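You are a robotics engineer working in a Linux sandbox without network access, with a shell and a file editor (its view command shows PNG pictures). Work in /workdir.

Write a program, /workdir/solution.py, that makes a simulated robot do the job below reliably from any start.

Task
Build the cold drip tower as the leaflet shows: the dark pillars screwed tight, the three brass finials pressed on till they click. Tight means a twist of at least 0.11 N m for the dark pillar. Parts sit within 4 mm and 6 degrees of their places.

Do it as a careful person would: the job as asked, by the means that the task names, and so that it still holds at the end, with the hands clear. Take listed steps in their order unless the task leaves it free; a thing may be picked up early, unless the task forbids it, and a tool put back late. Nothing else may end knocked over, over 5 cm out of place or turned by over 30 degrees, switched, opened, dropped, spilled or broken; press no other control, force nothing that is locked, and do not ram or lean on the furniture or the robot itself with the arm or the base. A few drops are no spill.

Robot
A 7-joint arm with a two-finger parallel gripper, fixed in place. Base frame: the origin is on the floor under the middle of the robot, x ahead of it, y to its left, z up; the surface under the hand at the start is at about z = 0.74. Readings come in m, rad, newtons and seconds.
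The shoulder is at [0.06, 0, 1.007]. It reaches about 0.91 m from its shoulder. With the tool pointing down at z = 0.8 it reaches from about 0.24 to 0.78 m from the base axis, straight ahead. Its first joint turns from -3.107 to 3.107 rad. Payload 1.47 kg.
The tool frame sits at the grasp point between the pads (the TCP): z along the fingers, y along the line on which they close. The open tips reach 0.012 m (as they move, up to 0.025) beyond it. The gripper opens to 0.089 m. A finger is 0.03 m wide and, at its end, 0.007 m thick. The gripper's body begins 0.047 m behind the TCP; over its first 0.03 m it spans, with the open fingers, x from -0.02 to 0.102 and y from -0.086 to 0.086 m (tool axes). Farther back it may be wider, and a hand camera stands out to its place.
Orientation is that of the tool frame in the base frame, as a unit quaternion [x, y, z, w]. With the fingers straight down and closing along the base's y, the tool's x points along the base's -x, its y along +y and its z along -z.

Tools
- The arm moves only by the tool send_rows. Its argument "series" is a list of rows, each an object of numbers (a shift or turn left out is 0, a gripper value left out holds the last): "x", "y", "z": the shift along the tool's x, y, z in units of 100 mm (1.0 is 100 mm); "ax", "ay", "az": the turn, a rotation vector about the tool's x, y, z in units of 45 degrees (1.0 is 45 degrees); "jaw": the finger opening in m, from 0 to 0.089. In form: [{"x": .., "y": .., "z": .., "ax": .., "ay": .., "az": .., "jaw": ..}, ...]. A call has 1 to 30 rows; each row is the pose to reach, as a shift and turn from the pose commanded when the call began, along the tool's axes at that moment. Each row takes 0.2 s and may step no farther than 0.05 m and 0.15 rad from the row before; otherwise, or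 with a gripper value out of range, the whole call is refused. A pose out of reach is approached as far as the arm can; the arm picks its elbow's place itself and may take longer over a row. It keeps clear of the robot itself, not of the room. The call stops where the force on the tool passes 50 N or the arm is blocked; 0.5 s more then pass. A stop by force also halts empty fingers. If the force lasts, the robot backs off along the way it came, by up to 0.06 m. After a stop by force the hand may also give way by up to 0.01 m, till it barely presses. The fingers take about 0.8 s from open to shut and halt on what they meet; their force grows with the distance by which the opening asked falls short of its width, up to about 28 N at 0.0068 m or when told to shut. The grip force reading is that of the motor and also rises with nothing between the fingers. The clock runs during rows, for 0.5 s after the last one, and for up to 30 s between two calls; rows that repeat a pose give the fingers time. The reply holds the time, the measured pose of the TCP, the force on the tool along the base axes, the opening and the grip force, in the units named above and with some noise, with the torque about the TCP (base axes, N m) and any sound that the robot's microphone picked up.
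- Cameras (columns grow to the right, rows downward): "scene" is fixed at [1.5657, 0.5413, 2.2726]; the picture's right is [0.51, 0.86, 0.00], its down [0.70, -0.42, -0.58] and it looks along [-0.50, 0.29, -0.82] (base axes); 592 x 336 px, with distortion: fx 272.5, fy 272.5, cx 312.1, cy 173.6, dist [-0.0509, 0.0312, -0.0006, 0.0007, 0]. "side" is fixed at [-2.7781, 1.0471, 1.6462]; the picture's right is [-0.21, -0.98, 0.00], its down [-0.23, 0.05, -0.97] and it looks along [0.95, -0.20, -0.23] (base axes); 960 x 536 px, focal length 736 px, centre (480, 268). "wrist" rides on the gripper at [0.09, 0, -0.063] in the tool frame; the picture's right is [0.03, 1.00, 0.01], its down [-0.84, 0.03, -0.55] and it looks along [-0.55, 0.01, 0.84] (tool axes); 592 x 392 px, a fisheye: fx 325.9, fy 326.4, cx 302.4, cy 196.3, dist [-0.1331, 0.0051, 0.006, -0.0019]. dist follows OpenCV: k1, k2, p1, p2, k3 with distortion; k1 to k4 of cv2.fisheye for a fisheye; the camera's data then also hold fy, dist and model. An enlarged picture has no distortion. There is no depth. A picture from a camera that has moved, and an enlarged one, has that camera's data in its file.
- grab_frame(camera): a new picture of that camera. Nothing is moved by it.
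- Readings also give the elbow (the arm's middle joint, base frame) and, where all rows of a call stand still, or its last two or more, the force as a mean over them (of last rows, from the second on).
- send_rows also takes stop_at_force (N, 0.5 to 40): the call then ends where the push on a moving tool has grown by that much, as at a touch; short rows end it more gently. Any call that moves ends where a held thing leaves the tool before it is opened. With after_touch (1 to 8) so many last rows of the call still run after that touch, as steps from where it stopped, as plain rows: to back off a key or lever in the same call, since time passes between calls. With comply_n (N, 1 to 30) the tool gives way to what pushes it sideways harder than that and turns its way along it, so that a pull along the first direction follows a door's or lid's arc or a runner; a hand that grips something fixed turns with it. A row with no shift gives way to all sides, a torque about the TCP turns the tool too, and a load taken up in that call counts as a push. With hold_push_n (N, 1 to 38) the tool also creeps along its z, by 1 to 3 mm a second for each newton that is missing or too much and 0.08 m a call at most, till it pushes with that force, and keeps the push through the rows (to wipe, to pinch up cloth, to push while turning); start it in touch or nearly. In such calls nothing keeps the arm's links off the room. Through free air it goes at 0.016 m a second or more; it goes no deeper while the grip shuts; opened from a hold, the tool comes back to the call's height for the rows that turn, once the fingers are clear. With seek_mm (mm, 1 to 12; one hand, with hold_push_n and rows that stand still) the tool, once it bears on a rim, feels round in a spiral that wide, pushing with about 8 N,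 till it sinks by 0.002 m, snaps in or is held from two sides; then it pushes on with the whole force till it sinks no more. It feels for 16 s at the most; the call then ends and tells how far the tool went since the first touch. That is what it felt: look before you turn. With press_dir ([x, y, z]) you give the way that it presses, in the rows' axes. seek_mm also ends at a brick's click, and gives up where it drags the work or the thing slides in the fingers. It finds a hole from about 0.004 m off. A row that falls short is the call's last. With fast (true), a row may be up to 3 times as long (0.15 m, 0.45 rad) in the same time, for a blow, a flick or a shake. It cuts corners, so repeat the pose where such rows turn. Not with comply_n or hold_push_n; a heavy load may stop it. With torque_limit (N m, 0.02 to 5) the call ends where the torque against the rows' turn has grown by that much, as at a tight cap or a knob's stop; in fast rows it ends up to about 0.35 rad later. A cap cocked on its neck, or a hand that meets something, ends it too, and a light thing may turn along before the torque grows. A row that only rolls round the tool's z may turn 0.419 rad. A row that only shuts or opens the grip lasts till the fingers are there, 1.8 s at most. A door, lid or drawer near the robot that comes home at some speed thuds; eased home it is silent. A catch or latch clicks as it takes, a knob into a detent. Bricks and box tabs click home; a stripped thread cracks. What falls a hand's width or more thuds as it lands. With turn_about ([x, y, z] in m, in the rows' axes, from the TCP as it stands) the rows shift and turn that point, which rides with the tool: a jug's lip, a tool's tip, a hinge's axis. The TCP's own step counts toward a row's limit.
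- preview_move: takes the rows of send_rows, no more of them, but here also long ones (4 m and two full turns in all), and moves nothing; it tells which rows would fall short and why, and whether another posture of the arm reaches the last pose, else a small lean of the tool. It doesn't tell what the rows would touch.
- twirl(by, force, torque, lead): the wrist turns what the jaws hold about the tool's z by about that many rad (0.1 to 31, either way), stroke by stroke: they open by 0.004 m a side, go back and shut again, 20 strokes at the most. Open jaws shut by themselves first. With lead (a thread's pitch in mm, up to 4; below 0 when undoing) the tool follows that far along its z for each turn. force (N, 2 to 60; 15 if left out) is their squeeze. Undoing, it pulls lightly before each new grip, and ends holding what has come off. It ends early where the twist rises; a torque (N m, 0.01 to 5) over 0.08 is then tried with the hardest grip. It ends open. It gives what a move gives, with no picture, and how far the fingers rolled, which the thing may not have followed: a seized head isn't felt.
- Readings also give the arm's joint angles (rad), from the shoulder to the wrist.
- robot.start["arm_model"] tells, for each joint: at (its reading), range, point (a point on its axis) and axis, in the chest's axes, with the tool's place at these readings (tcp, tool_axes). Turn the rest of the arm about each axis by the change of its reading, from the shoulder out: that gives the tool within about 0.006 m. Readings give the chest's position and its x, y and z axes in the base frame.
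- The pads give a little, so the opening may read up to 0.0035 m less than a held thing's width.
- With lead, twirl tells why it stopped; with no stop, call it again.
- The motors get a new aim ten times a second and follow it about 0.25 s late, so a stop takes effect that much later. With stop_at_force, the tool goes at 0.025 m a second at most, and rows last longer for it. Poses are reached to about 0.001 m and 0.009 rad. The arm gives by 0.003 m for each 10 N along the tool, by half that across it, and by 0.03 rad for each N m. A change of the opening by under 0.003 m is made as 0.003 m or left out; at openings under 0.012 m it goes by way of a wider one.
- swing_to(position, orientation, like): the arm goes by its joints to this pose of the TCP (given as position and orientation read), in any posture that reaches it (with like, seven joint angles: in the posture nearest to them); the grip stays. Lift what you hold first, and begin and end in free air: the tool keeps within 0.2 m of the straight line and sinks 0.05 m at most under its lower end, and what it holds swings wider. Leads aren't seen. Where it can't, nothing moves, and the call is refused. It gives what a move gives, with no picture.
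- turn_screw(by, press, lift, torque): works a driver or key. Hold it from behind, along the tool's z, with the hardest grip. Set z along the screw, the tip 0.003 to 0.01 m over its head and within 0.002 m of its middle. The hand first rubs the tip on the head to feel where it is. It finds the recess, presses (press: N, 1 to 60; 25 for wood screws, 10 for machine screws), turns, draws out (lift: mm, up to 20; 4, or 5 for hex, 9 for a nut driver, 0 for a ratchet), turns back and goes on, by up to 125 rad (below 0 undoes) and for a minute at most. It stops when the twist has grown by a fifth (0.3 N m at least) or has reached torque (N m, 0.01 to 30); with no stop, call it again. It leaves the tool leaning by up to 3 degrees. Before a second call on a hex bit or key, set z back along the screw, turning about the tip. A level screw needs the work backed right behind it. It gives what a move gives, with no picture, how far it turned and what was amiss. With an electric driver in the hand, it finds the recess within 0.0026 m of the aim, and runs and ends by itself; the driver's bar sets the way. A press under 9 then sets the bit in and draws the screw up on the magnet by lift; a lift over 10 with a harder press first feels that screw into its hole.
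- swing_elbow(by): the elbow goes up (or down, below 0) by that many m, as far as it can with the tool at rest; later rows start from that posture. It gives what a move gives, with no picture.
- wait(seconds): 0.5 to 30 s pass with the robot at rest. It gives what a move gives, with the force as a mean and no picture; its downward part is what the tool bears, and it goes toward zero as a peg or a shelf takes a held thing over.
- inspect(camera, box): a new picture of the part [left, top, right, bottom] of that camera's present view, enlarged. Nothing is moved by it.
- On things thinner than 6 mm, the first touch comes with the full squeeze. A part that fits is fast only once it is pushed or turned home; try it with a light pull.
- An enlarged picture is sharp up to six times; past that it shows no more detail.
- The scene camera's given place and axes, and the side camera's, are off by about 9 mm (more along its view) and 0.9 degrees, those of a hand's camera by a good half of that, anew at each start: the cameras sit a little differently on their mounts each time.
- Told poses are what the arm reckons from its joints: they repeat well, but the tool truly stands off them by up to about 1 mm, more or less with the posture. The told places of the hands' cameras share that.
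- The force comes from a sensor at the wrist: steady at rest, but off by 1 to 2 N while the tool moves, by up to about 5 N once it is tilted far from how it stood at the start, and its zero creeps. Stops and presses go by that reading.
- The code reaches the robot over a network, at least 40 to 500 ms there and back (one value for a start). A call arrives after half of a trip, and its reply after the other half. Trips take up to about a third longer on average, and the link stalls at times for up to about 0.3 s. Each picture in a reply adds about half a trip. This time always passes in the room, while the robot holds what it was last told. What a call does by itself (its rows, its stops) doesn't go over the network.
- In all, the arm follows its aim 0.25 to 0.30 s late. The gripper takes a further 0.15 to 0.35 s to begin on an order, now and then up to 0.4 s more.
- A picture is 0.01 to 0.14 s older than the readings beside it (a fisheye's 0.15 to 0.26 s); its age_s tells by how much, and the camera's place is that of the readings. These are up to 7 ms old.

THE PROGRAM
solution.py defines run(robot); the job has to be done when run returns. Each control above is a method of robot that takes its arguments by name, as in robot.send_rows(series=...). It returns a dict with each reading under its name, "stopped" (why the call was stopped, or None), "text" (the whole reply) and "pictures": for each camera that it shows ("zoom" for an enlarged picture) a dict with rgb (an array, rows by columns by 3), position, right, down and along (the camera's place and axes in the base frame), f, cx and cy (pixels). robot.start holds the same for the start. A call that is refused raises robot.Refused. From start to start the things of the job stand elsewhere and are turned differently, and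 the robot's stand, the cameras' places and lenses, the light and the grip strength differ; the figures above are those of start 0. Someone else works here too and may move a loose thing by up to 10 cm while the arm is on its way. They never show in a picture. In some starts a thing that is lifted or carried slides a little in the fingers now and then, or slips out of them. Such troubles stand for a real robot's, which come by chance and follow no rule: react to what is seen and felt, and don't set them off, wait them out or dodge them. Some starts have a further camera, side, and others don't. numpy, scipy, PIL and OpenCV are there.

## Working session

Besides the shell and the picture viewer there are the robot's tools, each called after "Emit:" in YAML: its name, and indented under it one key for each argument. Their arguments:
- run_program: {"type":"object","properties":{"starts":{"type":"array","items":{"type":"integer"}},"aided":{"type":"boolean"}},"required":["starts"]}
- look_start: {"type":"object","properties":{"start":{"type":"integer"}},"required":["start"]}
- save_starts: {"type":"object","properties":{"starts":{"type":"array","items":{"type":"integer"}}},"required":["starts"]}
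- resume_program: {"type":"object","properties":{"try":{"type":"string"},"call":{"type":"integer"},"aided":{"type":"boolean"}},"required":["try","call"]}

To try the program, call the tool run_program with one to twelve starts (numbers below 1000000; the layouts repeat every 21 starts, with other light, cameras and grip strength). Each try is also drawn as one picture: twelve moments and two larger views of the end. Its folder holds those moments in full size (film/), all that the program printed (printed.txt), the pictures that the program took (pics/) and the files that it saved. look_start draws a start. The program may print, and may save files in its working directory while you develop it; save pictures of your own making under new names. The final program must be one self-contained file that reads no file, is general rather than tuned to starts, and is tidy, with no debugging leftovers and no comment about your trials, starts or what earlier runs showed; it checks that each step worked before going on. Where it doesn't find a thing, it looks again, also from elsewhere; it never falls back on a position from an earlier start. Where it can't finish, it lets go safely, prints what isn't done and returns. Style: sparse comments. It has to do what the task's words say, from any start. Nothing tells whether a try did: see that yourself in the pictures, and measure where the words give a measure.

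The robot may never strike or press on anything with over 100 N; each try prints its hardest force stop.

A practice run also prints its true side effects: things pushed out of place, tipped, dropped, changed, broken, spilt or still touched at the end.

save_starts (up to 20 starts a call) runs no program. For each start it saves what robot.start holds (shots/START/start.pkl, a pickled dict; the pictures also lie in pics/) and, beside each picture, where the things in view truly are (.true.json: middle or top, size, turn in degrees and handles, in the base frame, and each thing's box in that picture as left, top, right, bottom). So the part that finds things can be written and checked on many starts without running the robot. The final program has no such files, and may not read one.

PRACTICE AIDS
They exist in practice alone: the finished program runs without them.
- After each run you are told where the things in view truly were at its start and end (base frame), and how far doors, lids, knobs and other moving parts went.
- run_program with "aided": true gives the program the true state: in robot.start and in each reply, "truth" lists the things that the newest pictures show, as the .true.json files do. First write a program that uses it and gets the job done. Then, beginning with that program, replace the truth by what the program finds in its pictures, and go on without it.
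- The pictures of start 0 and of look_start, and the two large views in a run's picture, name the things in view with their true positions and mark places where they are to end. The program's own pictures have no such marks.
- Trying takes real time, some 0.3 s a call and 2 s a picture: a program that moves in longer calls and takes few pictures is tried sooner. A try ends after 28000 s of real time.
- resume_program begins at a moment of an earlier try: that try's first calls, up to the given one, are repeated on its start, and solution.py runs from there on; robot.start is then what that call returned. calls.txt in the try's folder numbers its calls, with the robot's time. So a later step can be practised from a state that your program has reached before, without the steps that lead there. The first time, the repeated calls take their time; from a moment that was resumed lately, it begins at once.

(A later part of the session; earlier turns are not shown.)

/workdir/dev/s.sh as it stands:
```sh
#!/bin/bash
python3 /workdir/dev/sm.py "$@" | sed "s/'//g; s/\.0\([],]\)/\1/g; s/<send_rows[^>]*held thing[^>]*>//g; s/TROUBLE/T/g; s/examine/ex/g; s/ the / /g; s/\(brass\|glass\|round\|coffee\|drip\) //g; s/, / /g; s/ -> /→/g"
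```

```bash
cd /workdir && ls && dev/s.sh 029 | cut -c1-220 | head -120
```

```text
all_truth.txt
dev
pics
runs
shots
solution.py
src
start0
029_start13 s1.0764 stock s1.0735 |1dar 4.1 tw17.6! |2dar 3.3 tw17.4! |3dar 3.2 tw17.8! |4car -0.6 |5she h165:0.84/2.7 -1.1 |6tub -0.6 |7bas <T 204 a finger met something on way to basket> cNone <ex 223 basket (0.89 [353

029_start14 s1.0487 stock s1.0481 |1dar 3.5 tw15.8! |2dar 3.1 tw15.4! |3dar 3.4 tw15.4! |4car 1.0 |5she 1.2 |6tub 0.5 |7bas 0.6 |8pal <ex 231 finial (0.82 [679,-69,745] 85)→(0.93 [680,-70,746] 87)> <T 237 finial cannot b

029_start17 s1.0155 stock s1.0133 |1dar 2.5 tw18.5 tw0.5! |2dar 2.5 tw18.3 tw0.5! |3dar 10.0 8.9 8.9 9.4 2.6 tw18.5 tw0.4! |4car c.69 -2.3 |5she -2.5 |6tub -1.4 |7bas c.63 -2.2 m244bas:T0.51/0.9 |8pal -1.2 |9pal 0.0 |10p

029_start19 s1.0479 stock s1.0482 |1dar 4.6 tw18.3 tw3.6! |2dar 4.2 tw18.3 tw5.4! |3dar 4.4 tw18.5 tw3.2! |4car -1.5 |5she -1.1 |6tub -1.1 |7bas c.65 -0.8 |8pal 0.3 |9pal -0.0 |10pal 0.1 |11she -1.3 |12fin 1.8 snap@28 |1

029_start7 s0.9599 stock s0.9615 |1dar 3.4 tw17.8! |2dar 3.6 tw17.6! |3dar 4.2 tw17.6! |4car h144:0.95/2.9 2.7 2.5 |5she <T 167 shelf slipped from fingers> <SLIP 167 shelf h 46 d 342 w 54> <ex 193 shelf (0.81 [388,118,75
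```

```bash
cd /workdir && wc -l src/* && cat src/10_geometry.py src/15_parts.py
```

```text
  123 src/10_geometry.py
  165 src/15_parts.py
  324 src/20_view.py
  111 src/30_arm.py
  255 src/40_hand.py
  361 src/50_eye.py
  483 src/60_build.py
 1822 total
"""Builds the cold drip tower, guided by the wrist camera and the force sensor."""
import contextlib
import copy
import functools
import heapq
import itertools
from dataclasses import dataclass, field

import cv2
import numpy as np
from scipy import ndimage
from scipy.optimize import least_squares
from scipy.sparse.csgraph import dijkstra
from scipy.spatial.distance import cdist
from scipy.spatial.transform import Rotation

MM = 0.001
EX, EY, UP = np.eye(3)


class Trouble(Exception):
    """A step did not work out, but may on another try."""


class Stuck(Exception):
    """The job cannot be finished."""


# ---------------------------------------------------------------- geometry

def norm(v):
    return np.linalg.norm(v, axis=-1)


def unit(v):
    return v / norm(v)[..., None]


def wrap(angle, period=2 * np.pi):
    return (angle + period / 2) % period - period / 2


def heading(angle):
    return np.stack([np.cos(angle), np.sin(angle), np.zeros_like(angle)], -1)


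def bearing(v):
    return np.arctan2(v[..., 1], v[..., 0])


def at_height(p, z):
    return np.array([p[0], p[1], z])


def turn(vector):
    return Rotation.from_rotvec(vector).as_matrix()


def turn_of(matrix):
    return Rotation.from_matrix(matrix).as_rotvec()


def angle_between(a, b):
    return np.arctan2(norm(np.cross(a, b)), a @ b)


def turn_onto(a, b):
    axis = np.cross(a, b)
    return turn(axis / (norm(axis) + 1e-12) * angle_between(a, b))


def tool_axes(azimuth, lean=0.0):
    """Fingers down and leaning towards azimuth, the side on which the camera sits."""
    out = heading(azimuth)
    z = np.sin(lean) * out - np.cos(lean) * UP
    x = np.cos(lean) * out + np.sin(lean) * UP
    return np.stack([x, np.cross(z, x), z], 1)


def spokes(count, normal=UP):
    return heading(np.arange(count) * 2 * np.pi / count) @ turn_onto(UP, normal).T


def shifted(pose, shift):
    return pose[0] + shift, pose[1]


def between(start, goal, step):
    """Poses along the straight way, the goal last."""
    spin = turn_of(goal[1] @ start[1].T)
    count = int(max(norm(goal[0] - start[0]) / step, norm(spin) / 0.12)) + 1
    return [(start[0] + k * (goal[0] - start[0]), turn(k * spin) @ start[1]) for k in np.arange(1, count + 1) / count]


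def carried(balls, pose):
    return np.c_[pose[0] + balls[:, :3] @ pose[1].T, balls[:, 3]]


def post(foot, height, radius):
    """An upright cylinder in the form (foot, axis, length, radius)."""
    return np.r_[foot, UP, height, radius]


def gaps(balls, cylinders):
    """For each ball (x, y, z, radius), its gap to the nearest of the cylinders."""
    centres, feet, axes = balls[:, :3], cylinders[:, :3], cylinders[:, 3:6]
    along = centres @ axes.T - (feet * axes).sum(1)
    beside = np.sqrt(np.maximum(cdist(centres, feet, "sqeuclidean") - along ** 2, 0)) - cylinders[:, 7]
    beyond = np.maximum(-along, along - cylinders[:, 6])
    distances = np.hypot(np.maximum(beside, 0), np.maximum(beyond, 0)) + np.minimum(np.maximum(beside, beyond), 0)
    return distances.min(1) - balls[:, 3]


def clearance(balls, cylinders):
    return gaps(np.atleast_2d(balls), cylinders).min()


def disc(radius, step):
    ticks = np.arange(-int(radius / step), int(radius / step) + 1) * step
    points = np.stack(np.meshgrid(ticks, ticks, [0.0]), -1).reshape(-1, 3)
    return points[norm(points) <= radius]


# ---------------------------------------------------------------- the kit
# Measures are millimetres of a kit with its pillars 66 mm from the middle; the scale is measured.

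PITCH_RADIUS = 66
THIRDS = np.arange(3) * 2 * np.pi / 3


@dataclass(eq=False)
class Kind:
    """A part that is round about its axis; heights count from its lowest point."""
    name: str
    stack: list                                  # cylinders (radius, top), from the bottom up
    rings: list                                  # edges (radius, height, degrees seen to each side)
    flanks: list = field(default_factory=list)   # outlines of cylinders (radius, bottom, top)
    domes: list = field(default_factory=list)    # outlines of balls (radius, height, from and to degrees)
    holes: list = field(default_factory=list)    # edges (radius, height) of the three pillar holes
    tints: list = field(default_factory=list)    # (radius, height, whether the colour there is warm)
    count: int = 1
    rest: float = 0                              # its height over the table in the kit
    on_side: float = np.pi / 2                   # its tilt when it lies on its side
    holds: list = field(default_factory=list)    # where to grip it (width, height, lowest height for the fingers)
    entry: float = 0                             # how far it slides into its seat
    proud: float = 0                             # how much of that is left to screwing or pressing

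    @property
    def height(self):
        return self.stack[-1][1]

    @property
    def radius(self):
        return max(radius for radius, _ in self.stack)


BASE = Kind("tower base", [(89, 28), (42, 35)], [(87.4, 28, 180), (41.7, 35, 180), (37.1, 35, 180)],
            holes=[(4.2, 28), (7.15, 28)], tints=[(20, 28, True), (80, 28, True)])
TOWER = Kind("tower", [(92, 320)], [])
INSERT = Kind("insert", [(7.15, 0)], [(4.2, 0, 180), (7.15, 0, 180)])
DARK = Kind("dark pillar", [(4, 10), (10.5, 118), (4, 141)], [(10.4, 11, 80), (10.3, 118, 150), (3.1, 141, 180)],
            [(10.4, 14, 116), (3.9, 122, 138)], tints=[(0, 60, True), (0, 85, True), (0, 110, True)],
            count=3, rest=10, holds=[(21, 104, 80), (21, 70, 45), (21, 35, 14)], entry=10, proud=5)
PALE = Kind("pale pillar", [(10.5, 130), (4, 150)], [(10.5, 2, 80), (10.4, 130, 150), (3.9, 149.2, 180)],
            [(10.5, 4, 128), (3.9, 134, 148)], tints=[(0, 70, True), (0, 100, True), (0, 125, True)],
            count=3, rest=20, holds=[(21, 116, 90), (21, 75, 50), (21, 35, 10)], entry=13)
CARAFE = Kind("glass carafe", [(36, 50), (31, 62), (25, 70), (22.4, 92)],
              [(22.4, 70, 180), (22.4, 85.8, 180), (36, 4.5, 80)], [(36.1, 5, 40), (22.4, 73, 83)],
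              tints=[(22.4, 78, True), (0, 20, False)], holds=[(44.8, 84, 73), (72, 25, 8)], entry=7)
SHELF = Kind("round shelf", [(82, 10)], [(81.4, 9.7, 180), (21.2, 10, 180)], holes=[(4.8, 10)],
             tints=[(35, 10, True), (74, 10, True)], count=2, rest=15, holds=[(67, 7, 1.5)], entry=23)
TUBE = Kind("glass tube", [(19.5, 12), (28, 85)], [(28.2, 66, 180), (28.2, 76.2, 180)], [(28.1, 15, 84)],
            tints=[(28.3, 71, False), (0, 40, False), (0, 64, False)], holds=[(56, 72, 50), (56, 36, 16)], entry=12)
BASKET = Kind("coffee basket", [(24, 60), (28, 70)], [(27.9, 69.7, 180), (23.8, 70, 180), (23.8, 0, 80)],
              [(24, 4, 45)], tints=[(8, 66, True), (36, 70, False)],
              on_side=1.5, holds=[(56, 67, 60.5), (48, 28, 8)], entry=60)
CUP = Kind("brass drip cup", [(3, 7), (6, 23), (20, 32), (25, 49)],
           [(25.1, 49, 180), (21.4, 49, 180), (25.1, 32, 180), (20.1, 24.5, 180)], [(25.3, 34, 48), (20.1, 25, 31), (6, 8, 20)],
           tints=[(12, 45, True), (23, 49, True)], rest=24, on_side=1.0, holds=[(50, 43, 35)], entry=12)
GLOBE = Kind("glass globe", [(19.8, 12), (28, 19), (37, 29), (44.5, 68), (39, 77), (33, 85), (27.4, 103)],
             [(27.3, 86, 180), (27.3, 99, 180)], [(27.3, 88, 97), (19.6, 3, 12)], [(44.4, 50, 60, 180)],
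             tints=[(27.4, 92, False), (20, 50, False)], holds=[(54.4, 96, 86), (39.6, 5, -30)], entry=12)
COVER = Kind("globe cover", [(23, 8), (29, 13), (10, 33)], [(23, 0, 180), (28.9, 13, 180), (9.6, 31.4, 180)],
             [(9.7, 23, 31)], tints=[(21, 13, True), (39, 13, False)],
             on_side=2.3, holds=[(19.5, 27, 15.5), (58, 11, 3)], entry=8)
FINIAL = Kind("brass finial", [(8.5, 11), (9.3, 24)], [(8.2, 0, 70)], [(8.45, 1, 10)], [(9.35, 15.4, 0, 110)],
              tints=[(0, 5, True), (0, 17, True)], count=3, on_side=1.5, holds=[(19, 15.4, 5)], entry=10, proud=3)
KIT = [SHELF, BASKET, COVER, GLOBE, CARAFE, TUBE, DARK, CUP, PALE, FINIAL]
GLASS = [CARAFE, TUBE, GLOBE]


@dataclass(eq=False)
class Part:
    """A part in its place; or, with arrays of feet and axes, a crowd of places that it may have."""
    kind: Kind
    size: float                # metres for each millimetre of its kind
    foot: np.ndarray
    axes: np.ndarray = field(default_factory=lambda: np.eye(3))
    score: float = 0.0

    def __getitem__(self, index):
        return self.placed(self.foot[index], self.axes[index] if self.axes.ndim == 3 else self.axes)

    @property
    def axis(self):
        return self.axes[..., 2]

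    @property
    def middle(self):
        return self.at(self.kind.height / 2)

    @property
    def top(self):
        return self.at(self.kind.height)

    @property
    def radius(self):
        return self.kind.radius * self.size

    @property
    def entry(self):
        return self.kind.entry * self.size

    @property
    def tilt(self):
        return angle_between(self.axis, UP)

    @property
    def lying(self):
        return np.sin(self.tilt) > 0.3

    @property
    def bottom(self):
        """The height of its lowest point."""
        heights = [0] + [top for _, top in self.kind.stack]
        return np.min([self.at(height)[..., 2] - radius * self.size * np.sin(self.tilt)
                       for k, (radius, _) in enumerate(self.kind.stack) for height in heights[k:k + 2]], 0)

    def at(self, height):
        return self.foot + height * self.size * self.axis

    def pillar_places(self, height):
        return self.at(height) + PITCH_RADIUS * self.size * heading(THIRDS) @ self.axes.T

    def cylinders(self):
        bottoms = [0] + [top for _, top in self.kind.stack]
        return np.array([np.r_[self.at(bottom), self.axis, (top - bottom) * self.size, radius * self.size]
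                         for bottom, (radius, top) in zip(bottoms, self.kind.stack)])

    def balls(self):
        balls = []
        for cylinder in self.cylinders():
            length, radius = cylinder[6:]
            thick = radius if radius < 12 * MM else min(8 * MM, length / 2)
            ring = (radius - thick) * spokes(int((radius - thick) / (3 * MM)) + 1, self.axis)
            for height in np.linspace(thick, length - thick, int(length / (18 * MM)) + 1):
                balls += [np.r_[point, thick] for point in cylinder[:3] + height * self.axis + ring]
        return np.array(balls)

    def placed(self, foot, axes=None, score=0.0):
        return Part(self.kind, self.size, foot, self.axes if axes is None else axes, score)

    def pointed(self, middle, axis):
        side = unit(np.cross(axis, [0.6, 0.8, 0.01]))
        return self.placed(middle - self.kind.height / 2 * self.size * axis, np.stack([side, np.cross(axis, side), axis], -1))

    def resting(self, spot, axis):
        """Along this axis, with its middle over the spot and its lowest point level with it."""
        part = self.pointed(spot, axis)
        return part.placed(part.foot + (spot[..., 2] - part.bottom)[..., None] * UP)

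    def nudged(self, change):
        """Shifted and turned about its middle."""
        spin = turn(change[3:])
        return self.placed(self.middle + change[:3] + spin @ (self.foot - self.middle), spin @ self.axes)

    def carried(self, pose):
        """From the tool frame into the base frame."""
        return self.placed(pose[0] + pose[1] @ self.foot, pose[1] @ self.axes)

    def seen_from(self, pose):
        """From the base frame into the tool frame."""
        return self.placed((self.foot - pose[0]) @ pose[1], pose[1].T @ self.axes, self.score)

    def update(self, seen):
        self.foot, self.axes, self.score = seen.foot, seen.axes, seen.score
```

```bash
cd /workdir && cat src/20_view.py src/30_arm.py
```

```text
# ---------------------------------------------------------------- pictures

class View:
    """A wrist picture with its camera, corrected by the error (shift, turn) of its mount."""

    def __init__(self, picture, mount):
        self.picture = picture
        self.tones = np.log(np.asarray(picture["rgb"], np.float32) + 25)
        self.warmth = self.tones[..., 0] - self.tones[..., 2]
        self.focal = np.array([picture["f"], picture.get("fy", picture["f"])])
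        self.middle = np.array([picture["cx"], picture["cy"]]) - 0.5
        self.fisheye = list(picture["dist"]) if picture.get("model") == "fisheye" else None
        self.clear = np.ones(self.tones.shape[:2], np.float32)
        self.fresh = 1.0
        self.remount(mount)

    def remount(self, mount):
        told = np.stack([self.picture[name] for name in ("right", "down", "along")], 1)
        self.origin = self.picture["position"] + told @ mount[:3]
        self.axes = told @ turn(mount[3:])

    def project(self, points):
        local = (points - self.origin) @ self.axes
        if self.fisheye is None:
            flat = local[..., :2] / np.maximum(local[..., 2:], 1e-4)
        else:
            off = np.hypot(local[..., 0], local[..., 1]) + 1e-12
            angle = np.arctan2(off, local[..., 2])
            bent = angle * np.polyval(np.r_[self.fisheye[::-1], 1], angle ** 2)
            flat = local[..., :2] * (np.where(angle < 0.93, bent, 9) / off)[..., None]
        return flat * self.focal + self.middle

    def rays(self, pixels):
        flat = cv2.fisheye.undistortPoints(((pixels - self.middle) / self.focal)[None], np.eye(3), np.array(self.fisheye))
        return unit(np.c_[flat[0], np.ones(len(pixels))] @ self.axes.T)

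    def facing(self, points, least=0.7):
        return np.flatnonzero(unit(points - self.origin) @ self.axes[:, 2] > least)

    def pixel_size(self, point):
        return norm(point - self.origin) / self.focal[0]

    def hide(self, points):
        """Marks what lies behind the hull of these points as not to be seen."""
        pixels = self.project(points[self.facing(points, 0.6 if self.fisheye else 0.3)])
        if len(pixels) > 2:
            cv2.fillConvexPoly(self.clear, cv2.convexHull(np.round(pixels).astype(np.int32)), 0)

    def without(self, parts):
        """The same view with these parts blotted out."""
        view = copy.copy(self)
        view.clear = self.clear.copy()
        for cylinder in (cylinder for part in parts for cylinder in part.cylinders()):
            rim = cylinder[:3] + (cylinder[7] + 1.5 * MM) * spokes(24, cylinder[3:6])
            view.hide(np.vstack([rim, rim + cylinder[6] * cylinder[3:6]]))
        return view

    def since(self, earlier, level):
        """The same view, in which edges count only where it differs from an earlier one from the same place."""
        rays = self.rays(np.indices(self.clear.shape)[::-1].reshape(2, -1).T.copy())
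        points = self.origin + rays * ((level - self.origin[2]) / np.minimum(rays[:, 2:], -0.1))
        before = lookup(earlier.tones, earlier.project(points).reshape(*self.clear.shape, 2))
        now, before = (cv2.GaussianBlur(tones, (0, 0), 1) for tones in (self.tones, before))
        now -= np.median(now - before, (0, 1))
        change = norm(now - np.clip(now, cv2.erode(before, None), cv2.dilate(before, None)))
        view = copy.copy(self)
        view.fresh = cv2.dilate(np.clip(cv2.blur(change, (3, 3)) / 0.04 - 0.7, 0, 1), None, iterations=3)
        return view

    def edge_field(self, blur):
        """Direction of the edges as a doubled angle, about 1 long at any clear edge."""
        smooth = cv2.GaussianBlur(self.tones, (0, 0), blur)
        across, down = (cv2.Sobel(smooth, cv2.CV_32F, *order, scale=blur / 8) for order in ((1, 0), (0, 1)))
        xx, yy, xy = (across ** 2).sum(2), (down ** 2).sum(2), (across * down).sum(2)
        weight = self.clear * self.fresh / (xx + yy + 0.04 ** 2)
        return np.dstack([(xx - yy) * weight, 2 * xy * weight, self.clear])

    def silhouettes(self, point, neutral):
        """The same view with nothing in it but the shapes of brass things, free of reflections."""
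        width = int(2 * MM / self.pixel_size(point)) * 2 + 1
        glare = (self.picture["rgb"][..., 0] > 248).astype(np.float32)
        glare *= cv2.blur(glare, (12 * width, 12 * width)) < 0.3
        brass = np.clip(cv2.GaussianBlur(self.warmth + 0.8 * glare, (0, 0), 0.7) - neutral, 0.25, 0.8)
        brass = cv2.morphologyEx(brass, cv2.MORPH_CLOSE, cv2.getStructuringElement(cv2.MORPH_ELLIPSE, (width, width)))
        view = copy.copy(self)
        view.tones, view.warmth = np.dstack([brass] * 3), brass + neutral - 0.25
        return view


def lookup(image, pixels):
    return cv2.remap(image, pixels.astype(np.float32), None, cv2.INTER_LINEAR)


def nearest(views, point):
    return sorted(views, key=lambda view: norm(view.origin - point))[:4]


def arc(radius, first, last, spacing):
    count = int(np.sqrt(radius * 20) * np.radians(last - first) / spacing) + 1
    angles = np.radians(first + (last - first) * (np.arange(count) + 0.5) / count)
    return [(np.cos(angle), side * np.sin(angle)) for angle in angles for side in (-1, 1)]


@functools.cache
def edge_points(kind, spacing, holes):
    """Places and directions of the edges: to the front, sideways, along the axis, across the ray, along x and y."""
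    circles = [(*ring, 0, 0) for ring in kind.rings]
    circles += [(*hole, 180, x, y) for hole in kind.holes if holes for x, y, _ in PITCH_RADIUS * heading(THIRDS)]
    rows = [[(radius * cos, radius * sin, height, 0, x, y), (-sin, cos, 0, 0, 0, 0)]
            for radius, height, seen, x, y in circles for cos, sin in arc(radius, 0, seen, spacing)]
    rows += [[(0, radius * sin, height, radius * cos, 0, 0), (0, cos, 0, -sin, 0, 0)]
             for radius, height, first, last in kind.domes for cos, sin in arc(radius, first, last, spacing)]
    rows += [[(0, side * radius, height, 0, 0, 0), (0, 0, 1, 0, 0, 0)] for radius, bottom, top in kind.flanks
             for height in np.linspace(bottom, top, int((top - bottom) / spacing) + 2) for side in (-1, 1)]
    return np.moveaxis(np.array(rows), 1, 0)


@functools.cache
def unhidden(kind, spacing, holes):
    """Which edge points the part leaves in sight, when seen at every tenth degree from its axis."""
    points, angles = edge_points(kind, spacing, holes)[0][:, :3], np.radians(np.arange(5, 190, 10))
    rays = np.stack([np.sin(angles) * np.sign(np.cos(angles)), 0 * angles, np.cos(angles)], 1)
    probes = points[:, None] + np.arange(2, 90, 2)[:, None] * rays[:, None, None]
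    radii, tops = np.array([(0, 0.7)] + kind.stack + [(0, np.inf)]).T
    inside = norm(probes[..., :2]) < radii[np.searchsorted(tops - 0.5, probes[..., 2])] - 1.2
    return ~inside.any(2) | (kind in GLASS + [FINIAL])


def outline(part, view, spacing, holes=True):
    """For each place of the part: pixels along its edges, their normals, and their shares of its length."""
    places, directions = edge_points(part.kind, spacing, holes)
    ray = unit(view.origin - np.atleast_2d(part.middle))
    side, upward = unit(np.cross(part.axis, ray) + 1e-9), np.clip((ray * part.axis).sum(1), -1, 1)
    front = np.cross(side, part.axis) * np.where(upward < 0, -1, 1)[:, None]
    frames = np.stack(np.broadcast_arrays(front, side, part.axis, np.cross(ray, side), part.axes[..., 0], part.axes[..., 1]), 1)
    points, directions = part.foot[..., None, :] + part.size * places @ frames, directions @ frames
    pixels = view.project(points)
    along = unit(view.project(points + 1e-4 * directions) - pixels + 1e-12)
    lengths = np.sqrt(1.001 - (directions * unit(points - view.origin)).sum(2) ** 2)
    lengths *= 1e-6 + unhidden(part.kind, spacing, holes)[np.degrees(np.arccos(upward)).astype(int) // 10]
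    return pixels, along[..., ::-1] * [1, -1], lengths / lengths.sum(1, keepdims=True)


def edge_scores(crowd, views, step):
    """How well the outline lies on edges, from 0 to 1, for each place of a part."""
    total, seen = np.zeros((2, len(crowd.foot)))
    for view in views:
        near = view.facing(crowd.middle)
        if not len(near):
            continue
        edges = view.edge_field(max(0.8, 0.4 * step / np.median(view.pixel_size(crowd.foot[near]))))
        for batch in np.array_split(near, len(near) // 1000 + 1):
            pixels, normals, shares = outline(crowd[batch], view, 4 if crowd.kind is FINIAL else 9, False)
            found, (nx, ny) = lookup(edges, pixels), np.moveaxis(normals, 2, 0)
            total[batch] += (shares * (found[..., 0] * (nx * nx - ny * ny) + found[..., 1] * 2 * nx * ny)).sum(1)
            seen[batch] += (shares * found[..., 2]).sum(1)
    return total / np.maximum(seen, min(1.5, 0.8 * seen.max(initial=0.3)))


def tint_scores(crowd, views, neutral):
    """How well the colours are met, from 0 to 1, for each place of a part."""
    total, seen = np.zeros((2, len(crowd.kind.tints), len(crowd.foot)))
    for view in views:
        warmth = np.dstack([view.warmth, view.clear])
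        near = view.facing(crowd.middle)
        for batch in np.array_split(near, len(near) // 20000 + 1) if len(near) else []:
            for index, (radius, height, tint) in enumerate(crowd.kind.tints):
                ring = crowd.size * (height * crowd.axis + radius * spokes(8 if radius else 1, crowd.axis))
                found = lookup(warmth, view.project(crowd.foot[batch, None] + ring))
                excess = found[..., 0] - neutral
                met = excess / 0.15 - 0.6 if tint else 2 - excess / 0.17
                total[index, batch] += (np.clip(met, 0, 1) * found[..., 1]).mean(1)
                seen[index, batch] += found[..., 1].mean(1)
    return ((total + 0.02) / (seen + 0.05)).min(0)


def edge_offsets(view, pixels, normals, reach):
    """Distance in pixels along each normal to the likeliest edge, and that edge's weight."""
    reach = max(reach, 1.5)
    step = max(0.5, reach / 12)
    offsets = np.arange(-np.ceil(reach / step) - 3, np.ceil(reach / step) + 4) * step
    line = pixels[:, None] + offsets[:, None] * normals[:, None]
    along = normals[:, None, ::-1] * [1, -1]
    tones = sum(np.exp(0.5 * lookup(view.tones, line + k * along)) for k in (-2, -1, 0, 1, 2))
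    slope = norm(ndimage.gaussian_filter1d(tones, max(1, 1 / step), 1, order=1)) / step
    slope /= tones.mean((1, 2))[:, None]
    before, here, after = slope[:, 2:-4], slope[:, 3:-3], slope[:, 4:-2]
    strength = here / (here + 0.02)
    merit = strength * (here >= before) * (here > after) * np.exp(-(offsets[3:-3] / reach) ** 2)
    best = np.arange(len(pixels)), merit.argmax(1)
    fine = 0.5 * (after - before)[best] / np.maximum((2 * here - before - after)[best], 1e-9)
    clear = lookup(view.clear, line[:, 3:-3]).min(1) > 0.9
    weight = np.clip(here[best] / 0.012 - 0.4, 0, 1) * (merit[best] > 0) * clear
    return offsets[3:-3][best[1]] + np.clip(fine, -1, 1) * step, weight, clear


def refine(part, views, slack, reach=2 * MM, frame=np.eye(3)):
    """Fits the outline to the edges; slack is the doubt about its shift and turn along frame's axes."""
    basis = np.kron(np.eye(2), frame) * slack
    state, fitted = np.zeros(6), part
    for width in np.geomspace(reach, 0.6 * MM, 6):
        slopes, misses, weights, met, seen = [], [], [], 0, 0
        for view in views:
            (pixels,), (normals,), (shares,) = outline(fitted, view, 2)
            pixel = view.pixel_size(fitted.middle)
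            miss, weight, clear = edge_offsets(view, pixels, normals, width / pixel)
            moved = [outline(part.nudged(basis @ (state + step)), view, 2)[0][0] for step in 1e-3 * np.eye(6)]
            slopes.append(((np.array(moved) - pixels) * normals).sum(2).T * 1e3 * pixel)
            misses.append(miss * pixel)
            weights.append(weight * shares / shares.max() / (0.5 * MM + pixel) ** 2)
            met += shares @ (weight * (np.abs(miss) * pixel < 0.4 * MM + 0.5 * pixel))
            seen += shares @ clear
        slope, miss, weight = np.vstack(slopes), np.concatenate(misses), np.concatenate(weights)
        change = np.zeros(6)
        for spread in (1, 0.5, 0.3, 0.3):
            trust = weight / (1 + ((miss - slope @ change) / (spread * width)) ** 2)
            change = np.linalg.solve((slope.T * trust) @ slope + np.eye(6), (slope.T * trust) @ miss - state)
        state += change
        fitted = part.nudged(basis @ state)
        fitted.score = met / max(seen, 0.3)
    return fitted


def search(guesses, views, shifts, step, neutral=None, count=1):
    """The best distinct places of a part among the guesses, each tried at all the shifts."""
    found = []
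    for guess in guesses:
        feet = guess.foot + shifts
        tint = np.ones(len(feet)) if neutral is None else tint_scores(guess.placed(feet), views, neutral)
        feet, tint = feet[tint > 0.41], tint[tint > 0.41]
        scores = edge_scores(guess.placed(feet), views, step) * np.minimum(1, tint / 0.7)
        for _ in range(count if len(feet) else 0):
            best = scores.argmax()
            found.append(guess.placed(feet[best], score=scores[best]))
            scores[norm(feet - feet[best]) < 1.6 * guess.kind.radius * guess.size] = -1
    distinct = []
    for part in sorted(found, key=lambda part: -part.score):
        if all(norm(part.middle - other.middle) > 1.6 * part.kind.radius * part.size for other in distinct):
            distinct.append(part)
    return distinct[:count]


def hunt(part, views, spot, spread, count):
    """The likeliest distinct poses of a part that rests any way up about this spot, or a little higher."""
    chance, half = np.random.default_rng(0), part.kind.height / 2 * part.size
    coarse, lever = min(8 * MM, 0.45 * half + 0.1 * part.radius), max(half, part.radius)
    axes = unit(chance.normal(size=(30000, 3)) * [1, 1, 0.5]) + chance.choice([0, 0, 0, 0, 0, 2, 9, -9], (30000, 1)) * UP
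    spots = spot + spread * (chance.choice(disc(1, 0.02), len(axes)) + (chance.random((len(axes), 1)) ** 2 - 0.1) * UP)
    crowd = part.resting(spots, unit(np.abs(axes) * UP + axes + 2 * UP if part.kind is SHELF else axes))
    scores, found = edge_scores(crowd, views, coarse), []
    while len(found) < count and scores.max() > 0:
        first = crowd[scores.argmax()]
        alike = np.flatnonzero((norm(crowd.middle - first.middle) < lever) & (crowd.axis @ first.axis > 0) & (scores > 0))
        leaders, scores[alike] = crowd[alike[np.argsort(-scores[alike])[:100]]], 0
        for step in np.geomspace(coarse, 1.5 * MM, 8):
            noise = chance.normal(size=(3, len(leaders.foot), 2000 // len(leaders.foot), 3))
            noise[:2] *= np.linspace(0, 0.8 * step, noise.shape[2])[:, None]
            middles = leaders.middle[:, None] + 0.7 * noise[0] + 0.6 * noise[2, ..., :1] * noise[1]
            young = part.pointed(middles.reshape(-1, 3), unit(leaders.axis[:, None] + noise[1] / lever).reshape(-1, 3))
            merits = edge_scores(young, views, step).reshape(noise.shape[1:3])
            kept = np.argsort(-merits.max(1))[:len(merits) * 2 // 3 + 1]
            leaders = young[kept * merits.shape[1] + merits[kept].argmax(1)]
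        found.append(part.placed(leaders.foot[0], leaders.axes[0], merits.max()))
    return sorted(found, key=lambda pose: -pose.score)


def spin_to_holes(part, views):
    """The base or a shelf, turned about its axis so that its holes lie on the dark spots."""
    angles = np.radians(np.arange(360))
    rings = np.array([PITCH_RADIUS + off for off in (-1.5, 1.5, -8, 8)])[:, None, None] * heading(angles)
    points = part.at(part.kind.holes[0][1]) + part.size * rings @ part.axes.T
    darkness = np.zeros(360)
    for view in views:
        pixels = view.project(points)
        red = lookup(view.tones, pixels)[..., 0]
        darkness += (red[2:].min(0) - red[:2].mean(0)) * (lookup(view.clear, pixels).min(0) > 0.9)
    darkness = ndimage.gaussian_filter1d(darkness.reshape(3, 120).sum(0), 2, mode="wrap")
    return part.placed(part.foot, part.axes @ turn(angles[darkness.argmax()] * UP))


def shade(pillar, views):
    """How much lighter a standing pillar is than the board round its foot."""
    points = np.stack([np.linspace(pillar.at(60), pillar.at(110), 12), pillar.at(5) + 19 * MM * spokes(12)])
    reds = [lookup(view.tones, view.project(points))[..., 0] for view in views]
    return np.median([np.median(body) - np.percentile(board, 70) for body, board in reds])


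def stereo_points(views):
    """Points of the room that two successive views have in common."""
    sift, features, points = cv2.SIFT_create(contrastThreshold=0.015), [], []
    for view in views:
        spots, looks = sift.detectAndCompute(view.picture["rgb"], view.clear.astype(np.uint8))
        if len(spots) > 2:
            features.append((view.origin, view.rays(np.array([spot.pt for spot in spots]) - 0.25), looks))
    for (here, rays, looks), (there, next_rays, next_looks) in zip(features, features[1:]):
        meeting = np.abs(unit(np.cross(rays, there - here)) @ next_rays.T) < 0.007
        for pair in cv2.BFMatcher().knnMatch(looks, next_looks, 2, mask=meeting.astype(np.uint8)):
            if len(pair) == 2 and pair[0].distance < min(0.6 * pair[1].distance, 250):
                ray, other = rays[pair[0].queryIdx], next_rays[pair[0].trainIdx]
                points.append(here + np.linalg.lstsq(np.c_[ray, -other], there - here, rcond=None)[0][0] * ray)
    return np.reshape(points, (-1, 3))


def leaflet_cylinders(points, table):
    """The leaflet, which is the largest sloping plane among the points, as a pile of level cylinders."""
    points = points[(points[:, 2] > table + 0.02) & (points[:, 2] < table + 0.35) & (norm(points[:, :2]) < 1.2)]
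    sheet, chance = [], np.random.default_rng(0)
    for _ in range(2000 if len(points) > 40 else 0):
        a, b, c = chance.choice(points, 3, replace=False)
        normal = unit(np.cross(b - a, c - a) + 1e-12)
        near = points[(np.abs((points - a) @ normal) < 5 * MM) & (norm(points - (a + b + c) / 3) < 0.3)]
        if len(near) > len(sheet) and 0.2 < abs(normal[2]) < 0.85:
            sheet = near
    if len(sheet) < 40:
        return []
    middle = sheet.mean(0)
    normal = np.linalg.svd(sheet - middle, full_matrices=False)[2][2]
    across = unit(np.cross(UP, normal))
    slope = np.cross(normal, across)
    left, right = np.percentile((sheet - middle) @ across, [1, 99]) + [-0.03, 0.03]
    return [np.r_[middle + left * across + (z - middle[2]) * slope / slope[2], across, right - left, 8 * MM]
            for z in table + np.arange(0, 0.29, 0.012)]


# ---------------------------------------------------------------- the arm

OPEN = 0.089
# Balls about the wrist: back along the forearm, along the elbow's axis, along the wrist's, to the tool's, along that; radius.
LINKS = MM * np.array([(0, 0, 0, 0, 0, 52), (0, 0, -65, 0, 0, 50), (60, 0, -75, 0, 0, 42), (115, 0, -55, 0, 0, 42),
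                       (160, 0, -5, 0, 0, 50), (215, 0, 0, 0, 0, 50), (280, 0, 0, 0, 0, 58), (290, -70, 0, 0, 0, 65),
                       (0, 0, 15, 0, 0, 52), (0, 0, 15, 76, -10, 52), (0, 0, 0, 76, 0, 52), (0, 0, 0, 76, 50, 50)])


class Arm:
    """Kinematics of the arm, used to try motions before they are made."""

    def __init__(self, start):
        model, chest = start["arm_model"], np.array(start["chest position"])
        self.at = np.array(model["at"])
        self.low, self.high = np.array(model["range"]).T
        self.points = np.array(model["point"] + [model["tcp"]]) + chest
        self.axes = unit(np.array(model["axis"]))
        self.tool = Rotation.from_matrix(np.array(model["tool_axes"]).T).as_matrix()
        self.skew = np.array([np.cross(np.eye(3), axis) for axis in self.axes])
        self.shoulder = self.points[0]

    def forward(self, joints):
        """Joint points with the TCP last, joint axes, and the tool's axes."""
        change = (joints - self.at)[:, None, None]
        turns = np.eye(3) + np.sin(change) * self.skew + (1 - np.cos(change)) * self.skew @ self.skew
        frames = np.array(list(itertools.accumulate(turns, np.matmul)))
        links = np.einsum("nij,nj->ni", frames, np.diff(self.points, axis=0))
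        points = np.cumsum(np.vstack([self.shoulder, links]), 0)
        return points, np.einsum("nij,nj->ni", frames, self.axes), frames[-1] @ self.tool

    def pose(self, joints):
        points, _, axes = self.forward(joints)
        return points[-1], axes

    def azimuth(self, point):
        return bearing(point - self.shoulder)

    def reach(self, point):
        return norm((point - self.shoulder)[..., :2])

    def place(self, azimuth, reach, height):
        return at_height(self.shoulder + reach * heading(azimuth), height)

    def attitude(self, pose):
        """The tool's roll and its leans outwards and sideways, as seen from the shoulder."""
        axes = turn(-self.azimuth(pose[0]) * UP) @ pose[1]
        lean = turn_onto(-UP, axes[:, 2])
        sideways, inward, _ = turn_of(lean)
        return bearing(lean.T @ axes[:, 0]), -inward, sideways

    def solve(self, pose, seed=None, elbow=0.0):
        """The joints for the pose, onward from the seed or else with the elbow turned this far aside; or None."""
        roll, outward, sideways = self.attitude(pose)
        guess = [self.azimuth(pose[0]) - 0.6 * elbow, 0.2, elbow, 1.7, sideways, 1.3 - 0.5 * outward, -roll]
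        joints, free = np.array(guess if seed is None else seed), (np.arange(7) != 2) | (seed is not None)
        for _ in range(25):
            points, pivots, tool = self.forward(joints)
            error = np.r_[pose[0] - points[-1], 0.3 * turn_of(pose[1] @ tool.T)]
            if norm(error) < 0.3 * MM:
                return joints
            jacobian = np.c_[np.cross(pivots, points[-1] - points[:7]), 0.3 * pivots][free]
            step = np.linalg.solve(jacobian @ jacobian.T + 1e-4 * np.eye(free.sum()), jacobian @ error)
            joints[free] += step / max(1, 2 * np.abs(step).max())
        return None

    def comfortable(self, joints):
        """Whether every joint has room to spare, with the elbow and the wrist not stretched."""
        return np.all((joints > self.low + 0.12) & (joints < self.high - 0.12)) and joints[3] > 0.65 and joints[5] > 0.15

    def swing(self, start, end, step):
        """Postures from start to end, between which the hand moves by about this step."""
        shares = np.linspace(0, 1, 9)
        poses = [self.pose(start + share * (end - start)) for share in shares]
        pace = max(max(norm(a[0] - b[0]), 0.2 * norm(turn_of(a[1].T @ b[1]))) for a, b in zip(poses, poses[1:]))
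        return np.linspace(start, end, int(pace / shares[1] / step) + 2)[1:]

    def balls(self, joints):
        """The forearm and the wrist, which bulge sideways along the axes of their joints."""
        points, axes, _ = self.forward(joints)
        frame = np.array([-axes[4], axes[3], axes[5], np.cross(axes[6], axes[5]), axes[6]])
        return np.c_[points[5] + LINKS[:, :5] @ frame, LINKS[:, 5]]


def fingertip(opening):
    """How far the tips reach beyond the TCP at this opening."""
    return np.sqrt(0.055 ** 2 - (opening / 2 - 0.009) ** 2) - 0.030


def finger_corners(opening):
    sections = [(x, y, -back) for back, thick in ((0, 8), (42, 17)) for x in (-15.5, 15.5) for y in (0, thick)]
    return np.array(sections) * MM + [0, opening / 2, fingertip(opening)]


def finger_balls(opening):
    half, tip = opening / 2 / MM, fingertip(opening) / MM
    finger = [(x, half + 3.5, tip - back, 4) for x in (-12, 0, 12) for back in (4, 12)]
    finger += [(x, half + size, tip - back, size) for x in (-9, 9) for back, size in ((22, 6), (33, 8))]
    finger += [(0, half + 14, tip - 47, 15), (0, half + 25, tip - 62, 16), (0, half / 2 + 35, tip / 2 - 76, 18)]
    return np.array(finger) * MM


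def hand_balls(opening):
    """The gripper with its camera as balls (x, y, z, radius) in the tool frame."""
    body = np.array([(0, 0, -67, 20), (0, 22, -105, 40), (0, -22, -105, 40), (0, 0, -145, 44), (0, 0, -195, 46),
                     (0, 0, -247, 50), (95, 0, -75, 30), (68, 0, -110, 14), (45, 0, -135, 14),
                     (-50, 12, -112, 22), (-50, -12, -112, 22), (-50, 0, -135, 22)]) * MM
    finger = finger_balls(min(opening, OPEN))
    return np.vstack([finger, finger * [1, -1, 1, 1], body])
```

```bash
cd /workdir && cat src/40_hand.py
```

```text
# ---------------------------------------------------------------- moving

MARGIN = 15 * MM
SLIDE = 25 * MM                # room under a carried part, should it slide in the fingers
CRUISE = 0.11                  # the height over the table that longer ways keep to
VIAS = [(0.6, 0.35), (0.3, 0.35), (0.48, 0.48), (0.38, 0.56)]   # reaches and heights by which a way may lead


class Room:
    """All that the hand has to keep clear of."""

    def __init__(self):
        self.table = 0.74
        self.fixtures = []
        self.homes = []            # the parts as they were first seen
        self.loose = []
        self.tower = []

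    @property
    def plate(self):
        """The topmost of the base and the shelves in the tower."""
        return [part for part in self.tower if part.kind.holes][-1]

    def move_tower(self, plate):
        before = self.plate.foot, self.plate.axes
        for part in self.tower:
            part.update(part.seen_from(before).carried((plate.foot, plate.axes)))

    def cylinders(self, without=None):
        parts = [part.cylinders() for part in self.loose + self.tower if part is not without]
        return np.vstack([post(np.zeros(3), self.table, 2)] + self.fixtures + parts)


class Hand:
    def __init__(self, robot, room):
        self.robot, self.room, self.arm = robot, room, Arm(robot.start)
        self.held = None           # the part in the fingers, in the tool frame
        self.clamp = 0.0           # the opening at which they closed on it
        self.sounds = ""
        self.note(robot.start)

    def note(self, reading):
        self.reading = reading
        self.pose = np.array(reading["position"]), Rotation.from_quat(reading["orientation"]).as_matrix()
        self.aim = self.pose
        self.opening = reading["grip_width"]
        self.joints = np.array(reading["joint angles"])
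        self.sounds += " ".join(line for line in reading["text"].splitlines() if line.startswith("heard"))
        if self.held and self.opening < self.clamp - 5 * MM:
            raise Trouble(f"the {self.held.kind.name} slipped from the fingers")

    @property
    def load(self):
        return [self.held.carried(self.pose)] if self.held else []

    @property
    def snapped(self):
        return "snap" in self.sounds or "click" in self.sounds

    def rows(self, poses):
        (origin, axes), spin, rows = self.aim, np.zeros(3), []
        for place, tool in poses:
            short = turn_of(axes.T @ tool)
            spin = min((short, short - 2 * np.pi * unit(short + 1e-12)), key=lambda option: norm(option - spin))
            step = np.r_[(place - origin) @ axes / 0.1, spin / (np.pi / 4)]
            rows.append(dict(zip(("x", "y", "z", "ax", "ay", "az"), step.tolist())))
        return rows

    def follow(self, poses, jaw=None, **options):
        """Goes through the poses, a row each; tells whether it got to the end."""
        for first in range(0, len(poses), 30):
            batch = poses[first:first + 30]
            rows = self.rows(batch)
            if jaw is not None:
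                rows[0]["jaw"] = float(np.clip(jaw, 0, OPEN))
            self.note(self.robot.send_rows(series=rows, **options))
            if self.reading["stopped"] or "hold_push_n" in options:
                return False
            self.aim = batch[-1]
        return True

    def line(self, goal, step=0.03, **options):
        return self.follow(between(self.aim, goal, step) + [goal], **options)

    def feel(self, shift, force=4, step=4 * MM):
        """Shifts gently; tells whether it touched something on the way."""
        start, way = self.aim, unit(shift)
        touched = not self.line(shifted(start, shift), step, stop_at_force=force)
        if touched:
            self.aim = shifted(start, (self.pose[0] - start[0]) @ way * way)
        return touched

    def settle(self, goal, point=np.zeros(3)):
        """Goes to the goal and trims the pose until this point of the tool frame is in place."""
        if not self.line(goal, 5 * MM, stop_at_force=5):
            raise Trouble("the hand met something in its way")
        for gain in (0.8, 0.6, 0.5):
            error = goal[0] + goal[1] @ point - self.pose[0] - self.pose[1] @ point
            skew = turn_of(goal[1] @ self.pose[1].T)
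            if norm(error[:2]) < 0.5 * MM and abs(error[2]) < 1.2 * MM and norm(skew) < 0.008:
                break
            axes = turn(gain * skew * (norm(skew) > 0.005)) @ self.aim[1]
            self.line((self.aim[0] + gain * error + (self.aim[1] - axes) @ point, axes))

    def grip(self, opening):
        self.follow([self.aim] * 2, jaw=opening)

    def balls(self, opening=None):
        """The hand and what it holds, with the fingers both as they are and at this opening."""
        balls = [hand_balls(width) for width in (self.opening, opening) if width is not None]
        return np.vstack(balls + [self.held.balls()] if self.held else balls)

    def posture(self, pose, cylinders, seed=None, elbows=(0, 0.6, -0.6, 1.1, -1.1)):
        """Joints for the pose that keep the arm clear, with the elbow turned aside where it has to be; or None."""
        for elbow in elbows if seed is None else (0,):
            joints = self.arm.solve(pose, seed, elbow)
            easy = joints is not None and self.arm.comfortable(joints)
            if easy and clearance(self.arm.balls(joints), cylinders) > MARGIN:
                return joints
            if not easy and not elbow:
                break
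        return None

    def trace(self, poses):
        """The joints with which the arm would end after these rows; None if it would not stay clear."""
        joints, cylinders = self.joints, self.room.cylinders()
        for pose in poses:
            if (joints := self.posture(pose, cylinders, joints)) is None:
                break
        return joints

    def fits(self, pose, opening=None, seed=None):
        cylinders = self.room.cylinders()
        return clearance(carried(self.balls(opening), pose), cylinders) > MARGIN and self.posture(pose, cylinders, seed) is not None

    def approaches(self, pose, joints, balls, cylinders):
        """Postures in free air from which the hand comes straight down to this pose."""
        tightest = min(clearance(carried(balls, pose), cylinders) - MM, 3 * MM)
        for rise in np.arange(0, 0.4, 0.02):
            raised = shifted(pose, rise * UP)
            gap = clearance(carried(balls, raised), cylinders)
            joints = self.posture(raised, cylinders, joints)
            if joints is None or gap < tightest:
                return
            if gap > MARGIN:
                yield joints

    def free(self, postures, balls, cylinders, caution=0.0):
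        """Whether a motion through these postures is clear, the more so where it is fast."""
        return all(clearance(np.vstack([carried(balls, self.arm.pose(joints)), self.arm.balls(joints)]), cylinders)
                   > 0.9 * MARGIN + caution * min(k, len(postures) - 1 - k, 5) / 5 for k, joints in enumerate(postures))

    def route(self, goal, seed, balls, caution, slide, floor):
        """Postures of the shortest clear way of this form: straight up, by the joints above the floor, straight down."""
        arm, cylinders, vias = self.arm, self.room.cylinders(), []
        ends = list(self.approaches(goal, seed, balls, cylinders))[::2]
        starts = [arm.solve(shifted(self.aim, rise * UP), self.joints) for rise in np.arange(0, 0.64, 0.045) ** 2]
        for pose, (reach, height) in itertools.product((self.aim, goal), VIAS):
            azimuth = arm.azimuth(pose[0])
            for axes in pose[1], tool_axes(azimuth + np.clip(arm.attitude(pose)[0], -2.5, 2.5)):
                vias.append(self.posture((arm.place(azimuth, reach, self.room.table + height), axes), cylinders, elbows=[0]))
        cylinders[0, 6] += floor
        cylinders[:, 2] += slide
        starts, ends, vias = ([joints for joints in postures if joints is not None and self.free([joints], balls, cylinders)]
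                              for postures in (starts, ends, vias))
        nodes, reached = ends + vias + starts, set()
        places = [arm.pose(joints)[0] for joints in nodes]
        queue = [(norm(places[k] - self.aim[0]), [k]) for k in range(len(ends + vias), len(nodes))]
        while queue:
            cost, way = heapq.heappop(queue)
            here = way[-1]
            swing = arm.swing(nodes[way[-2]], nodes[here], 0.02) if len(way) > 1 and here not in reached else []
            if here in reached or not self.free(swing, balls, cylinders, caution):
                continue
            if here < len(ends):
                return [nodes[k] for k in way]
            reached.add(here)
            for k in range(len(ends + vias)):
                length = norm(places[k] - places[here]) + 0.1 * np.abs(nodes[k] - nodes[here]).max() + 0.05
                heapq.heappush(queue, (cost + length + (k < len(ends)) * norm(places[k] - goal[0]), way + [k]))
        return None

    def lowest(self, place, axes, balls, cylinders):
        """The lowest pose over this place at which the hand can carry a part."""
        pose = at_height(place, self.room.table + 0.7), axes
        while (gap := clearance(carried(balls, pose), cylinders)) > MARGIN:
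            pose = shifted(pose, -max(gap - MARGIN, 5 * MM) * UP)
        return shifted(pose, (SLIDE + MARGIN - gap) * UP)

    def low_way(self, goal, roll, step=0.02):
        """The cost and poses of a way that keeps the held part close over the table, where a fall does least harm."""
        arm, cylinders, balls, (origin, axes) = self.arm, self.room.cylinders(), self.balls(), self.aim
        chord = at_height(goal[0] - origin, 0)
        count, aside = int(norm(chord) / step) + 1, step * unit(np.cross(chord, UP))
        cells = list(itertools.product(range(-3, count + 1), range(-2, 8)))
        places = origin + cells @ np.array([chord / count, aside * np.sign(aside @ (origin - arm.shoulder))])
        angles = arm.azimuth(places) - arm.azimuth(origin) + roll * np.clip(1.3 * np.array(cells)[:, 0] / count, 0, 1)
        poses = [self.lowest(place, turn(angle * UP) @ axes, balls, cylinders) for place, angle in zip(places, angles)]
        rises = np.array([9 if self.posture(pose, cylinders, elbows=[0]) is None else max(pose[0][2] - origin[2], -0.02) for pose in poses])
        lengths = cdist(places, places)
        risks = (lengths + np.abs(rises - rises[:, None])) * (np.maximum(rises, rises[:, None]) + 0.05)
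        costs, onward = dijkstra(risks * (lengths < 1.5 * step), indices=cells.index((count, 0)), return_predecessors=True)
        way = [cells.index((0, 0))]
        while onward[way[-1]] >= 0:
            way.append(onward[way[-1]])
        rises = ndimage.grey_closing(ndimage.maximum_filter1d(rises[way], 3), 5)
        rises = rises[:np.flatnonzero(rises < rises[len(way) // 3:].min() + 0.03)[-1] + 1]
        poses = [(places[k] + rise * UP, poses[k][1]) for k, rise in zip(way, rises)]
        return (costs[way[0]], poses) if self.trace(poses) is not None else (np.inf, [])

    def swing(self, end):
        """Goes by the joints, in stretches short enough to stay near the straight line."""
        stages = np.linspace(self.joints, end, int(np.abs(end - self.joints)[:6].max()) + 2)
        for before, joints in zip(stages, stages[1:]):
            position, axes = self.arm.pose(joints)
            try:
                self.note(self.robot.swing_to(position=position.tolist(), like=joints.tolist(),
                                              orientation=Rotation.from_matrix(axes).as_quat().tolist()))
            except self.robot.Refused:
                self.follow([self.arm.pose(posture) for posture in self.arm.swing(before, joints, 0.025)])
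            if self.reading["stopped"]:
                return False
            self.aim = position, axes
        return True

    def travel(self, goal, opening=None, seed=None):
        """Goes to the goal through free air, gently with a part; the fingers take their opening once they are clear."""
        arm, balls, step = self.arm, self.balls(opening), 0.025 if self.held else 0.04
        distance = norm((goal[0] - self.aim[0])[:2])
        if self.held and distance > 0.15:
            rolls = arm.attitude(goal)[0] - arm.attitude(self.aim)[0], 0
            low = min((self.low_way(goal, roll) for roll in rolls), key=lambda way: way[0])[1]
            if low and self.follow([pose for leg in zip([self.aim] + low, low + low[-1:]) for pose in between(*leg, 0.03)]):
                distance = 0
        terms = itertools.product((0.025, 0), (SLIDE, 0) if self.held else (0,), (CRUISE, 0) if distance > 0.05 else (0,))
        way = next(filter(None, (self.route(goal, seed, balls, *term) for term in terms)), None)
        if not way:
            raise Trouble("there is no clear way for the hand")
        up, down = between(self.aim, arm.pose(way[0]), step), between(arm.pose(way[-1]), goal, step)
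        legs = [[arm.pose(joints) for joints in arm.swing(start, end, step)] for start, end in zip(way, way[1:])]
        rows = [pose for leg in [up, *legs, down] for pose in leg + leg[-1:]]
        if self.held and (joints := self.trace(rows)) is not None and abs(joints[2] - way[-1][2]) < 0.6:
            arrived = self.follow(rows)
        else:
            arrived = self.is_at(up[-1]) or self.follow(up)
            if not self.held and opening is not None and abs(self.opening - opening) > 3 * MM:
                self.grip(opening)
            arrived = arrived and all(map(self.swing, way[1:])) and (self.is_at(goal) or self.follow(down))
        if not arrived or not self.is_at(goal):
            raise Trouble(f"the hand was held up: {self.reading['stopped'] or 'the arm falls short'}")

    def is_at(self, pose):
        return norm(self.pose[0] - pose[0]) < 5 * MM and norm(turn_of(pose[1].T @ self.pose[1])) < 0.03
```

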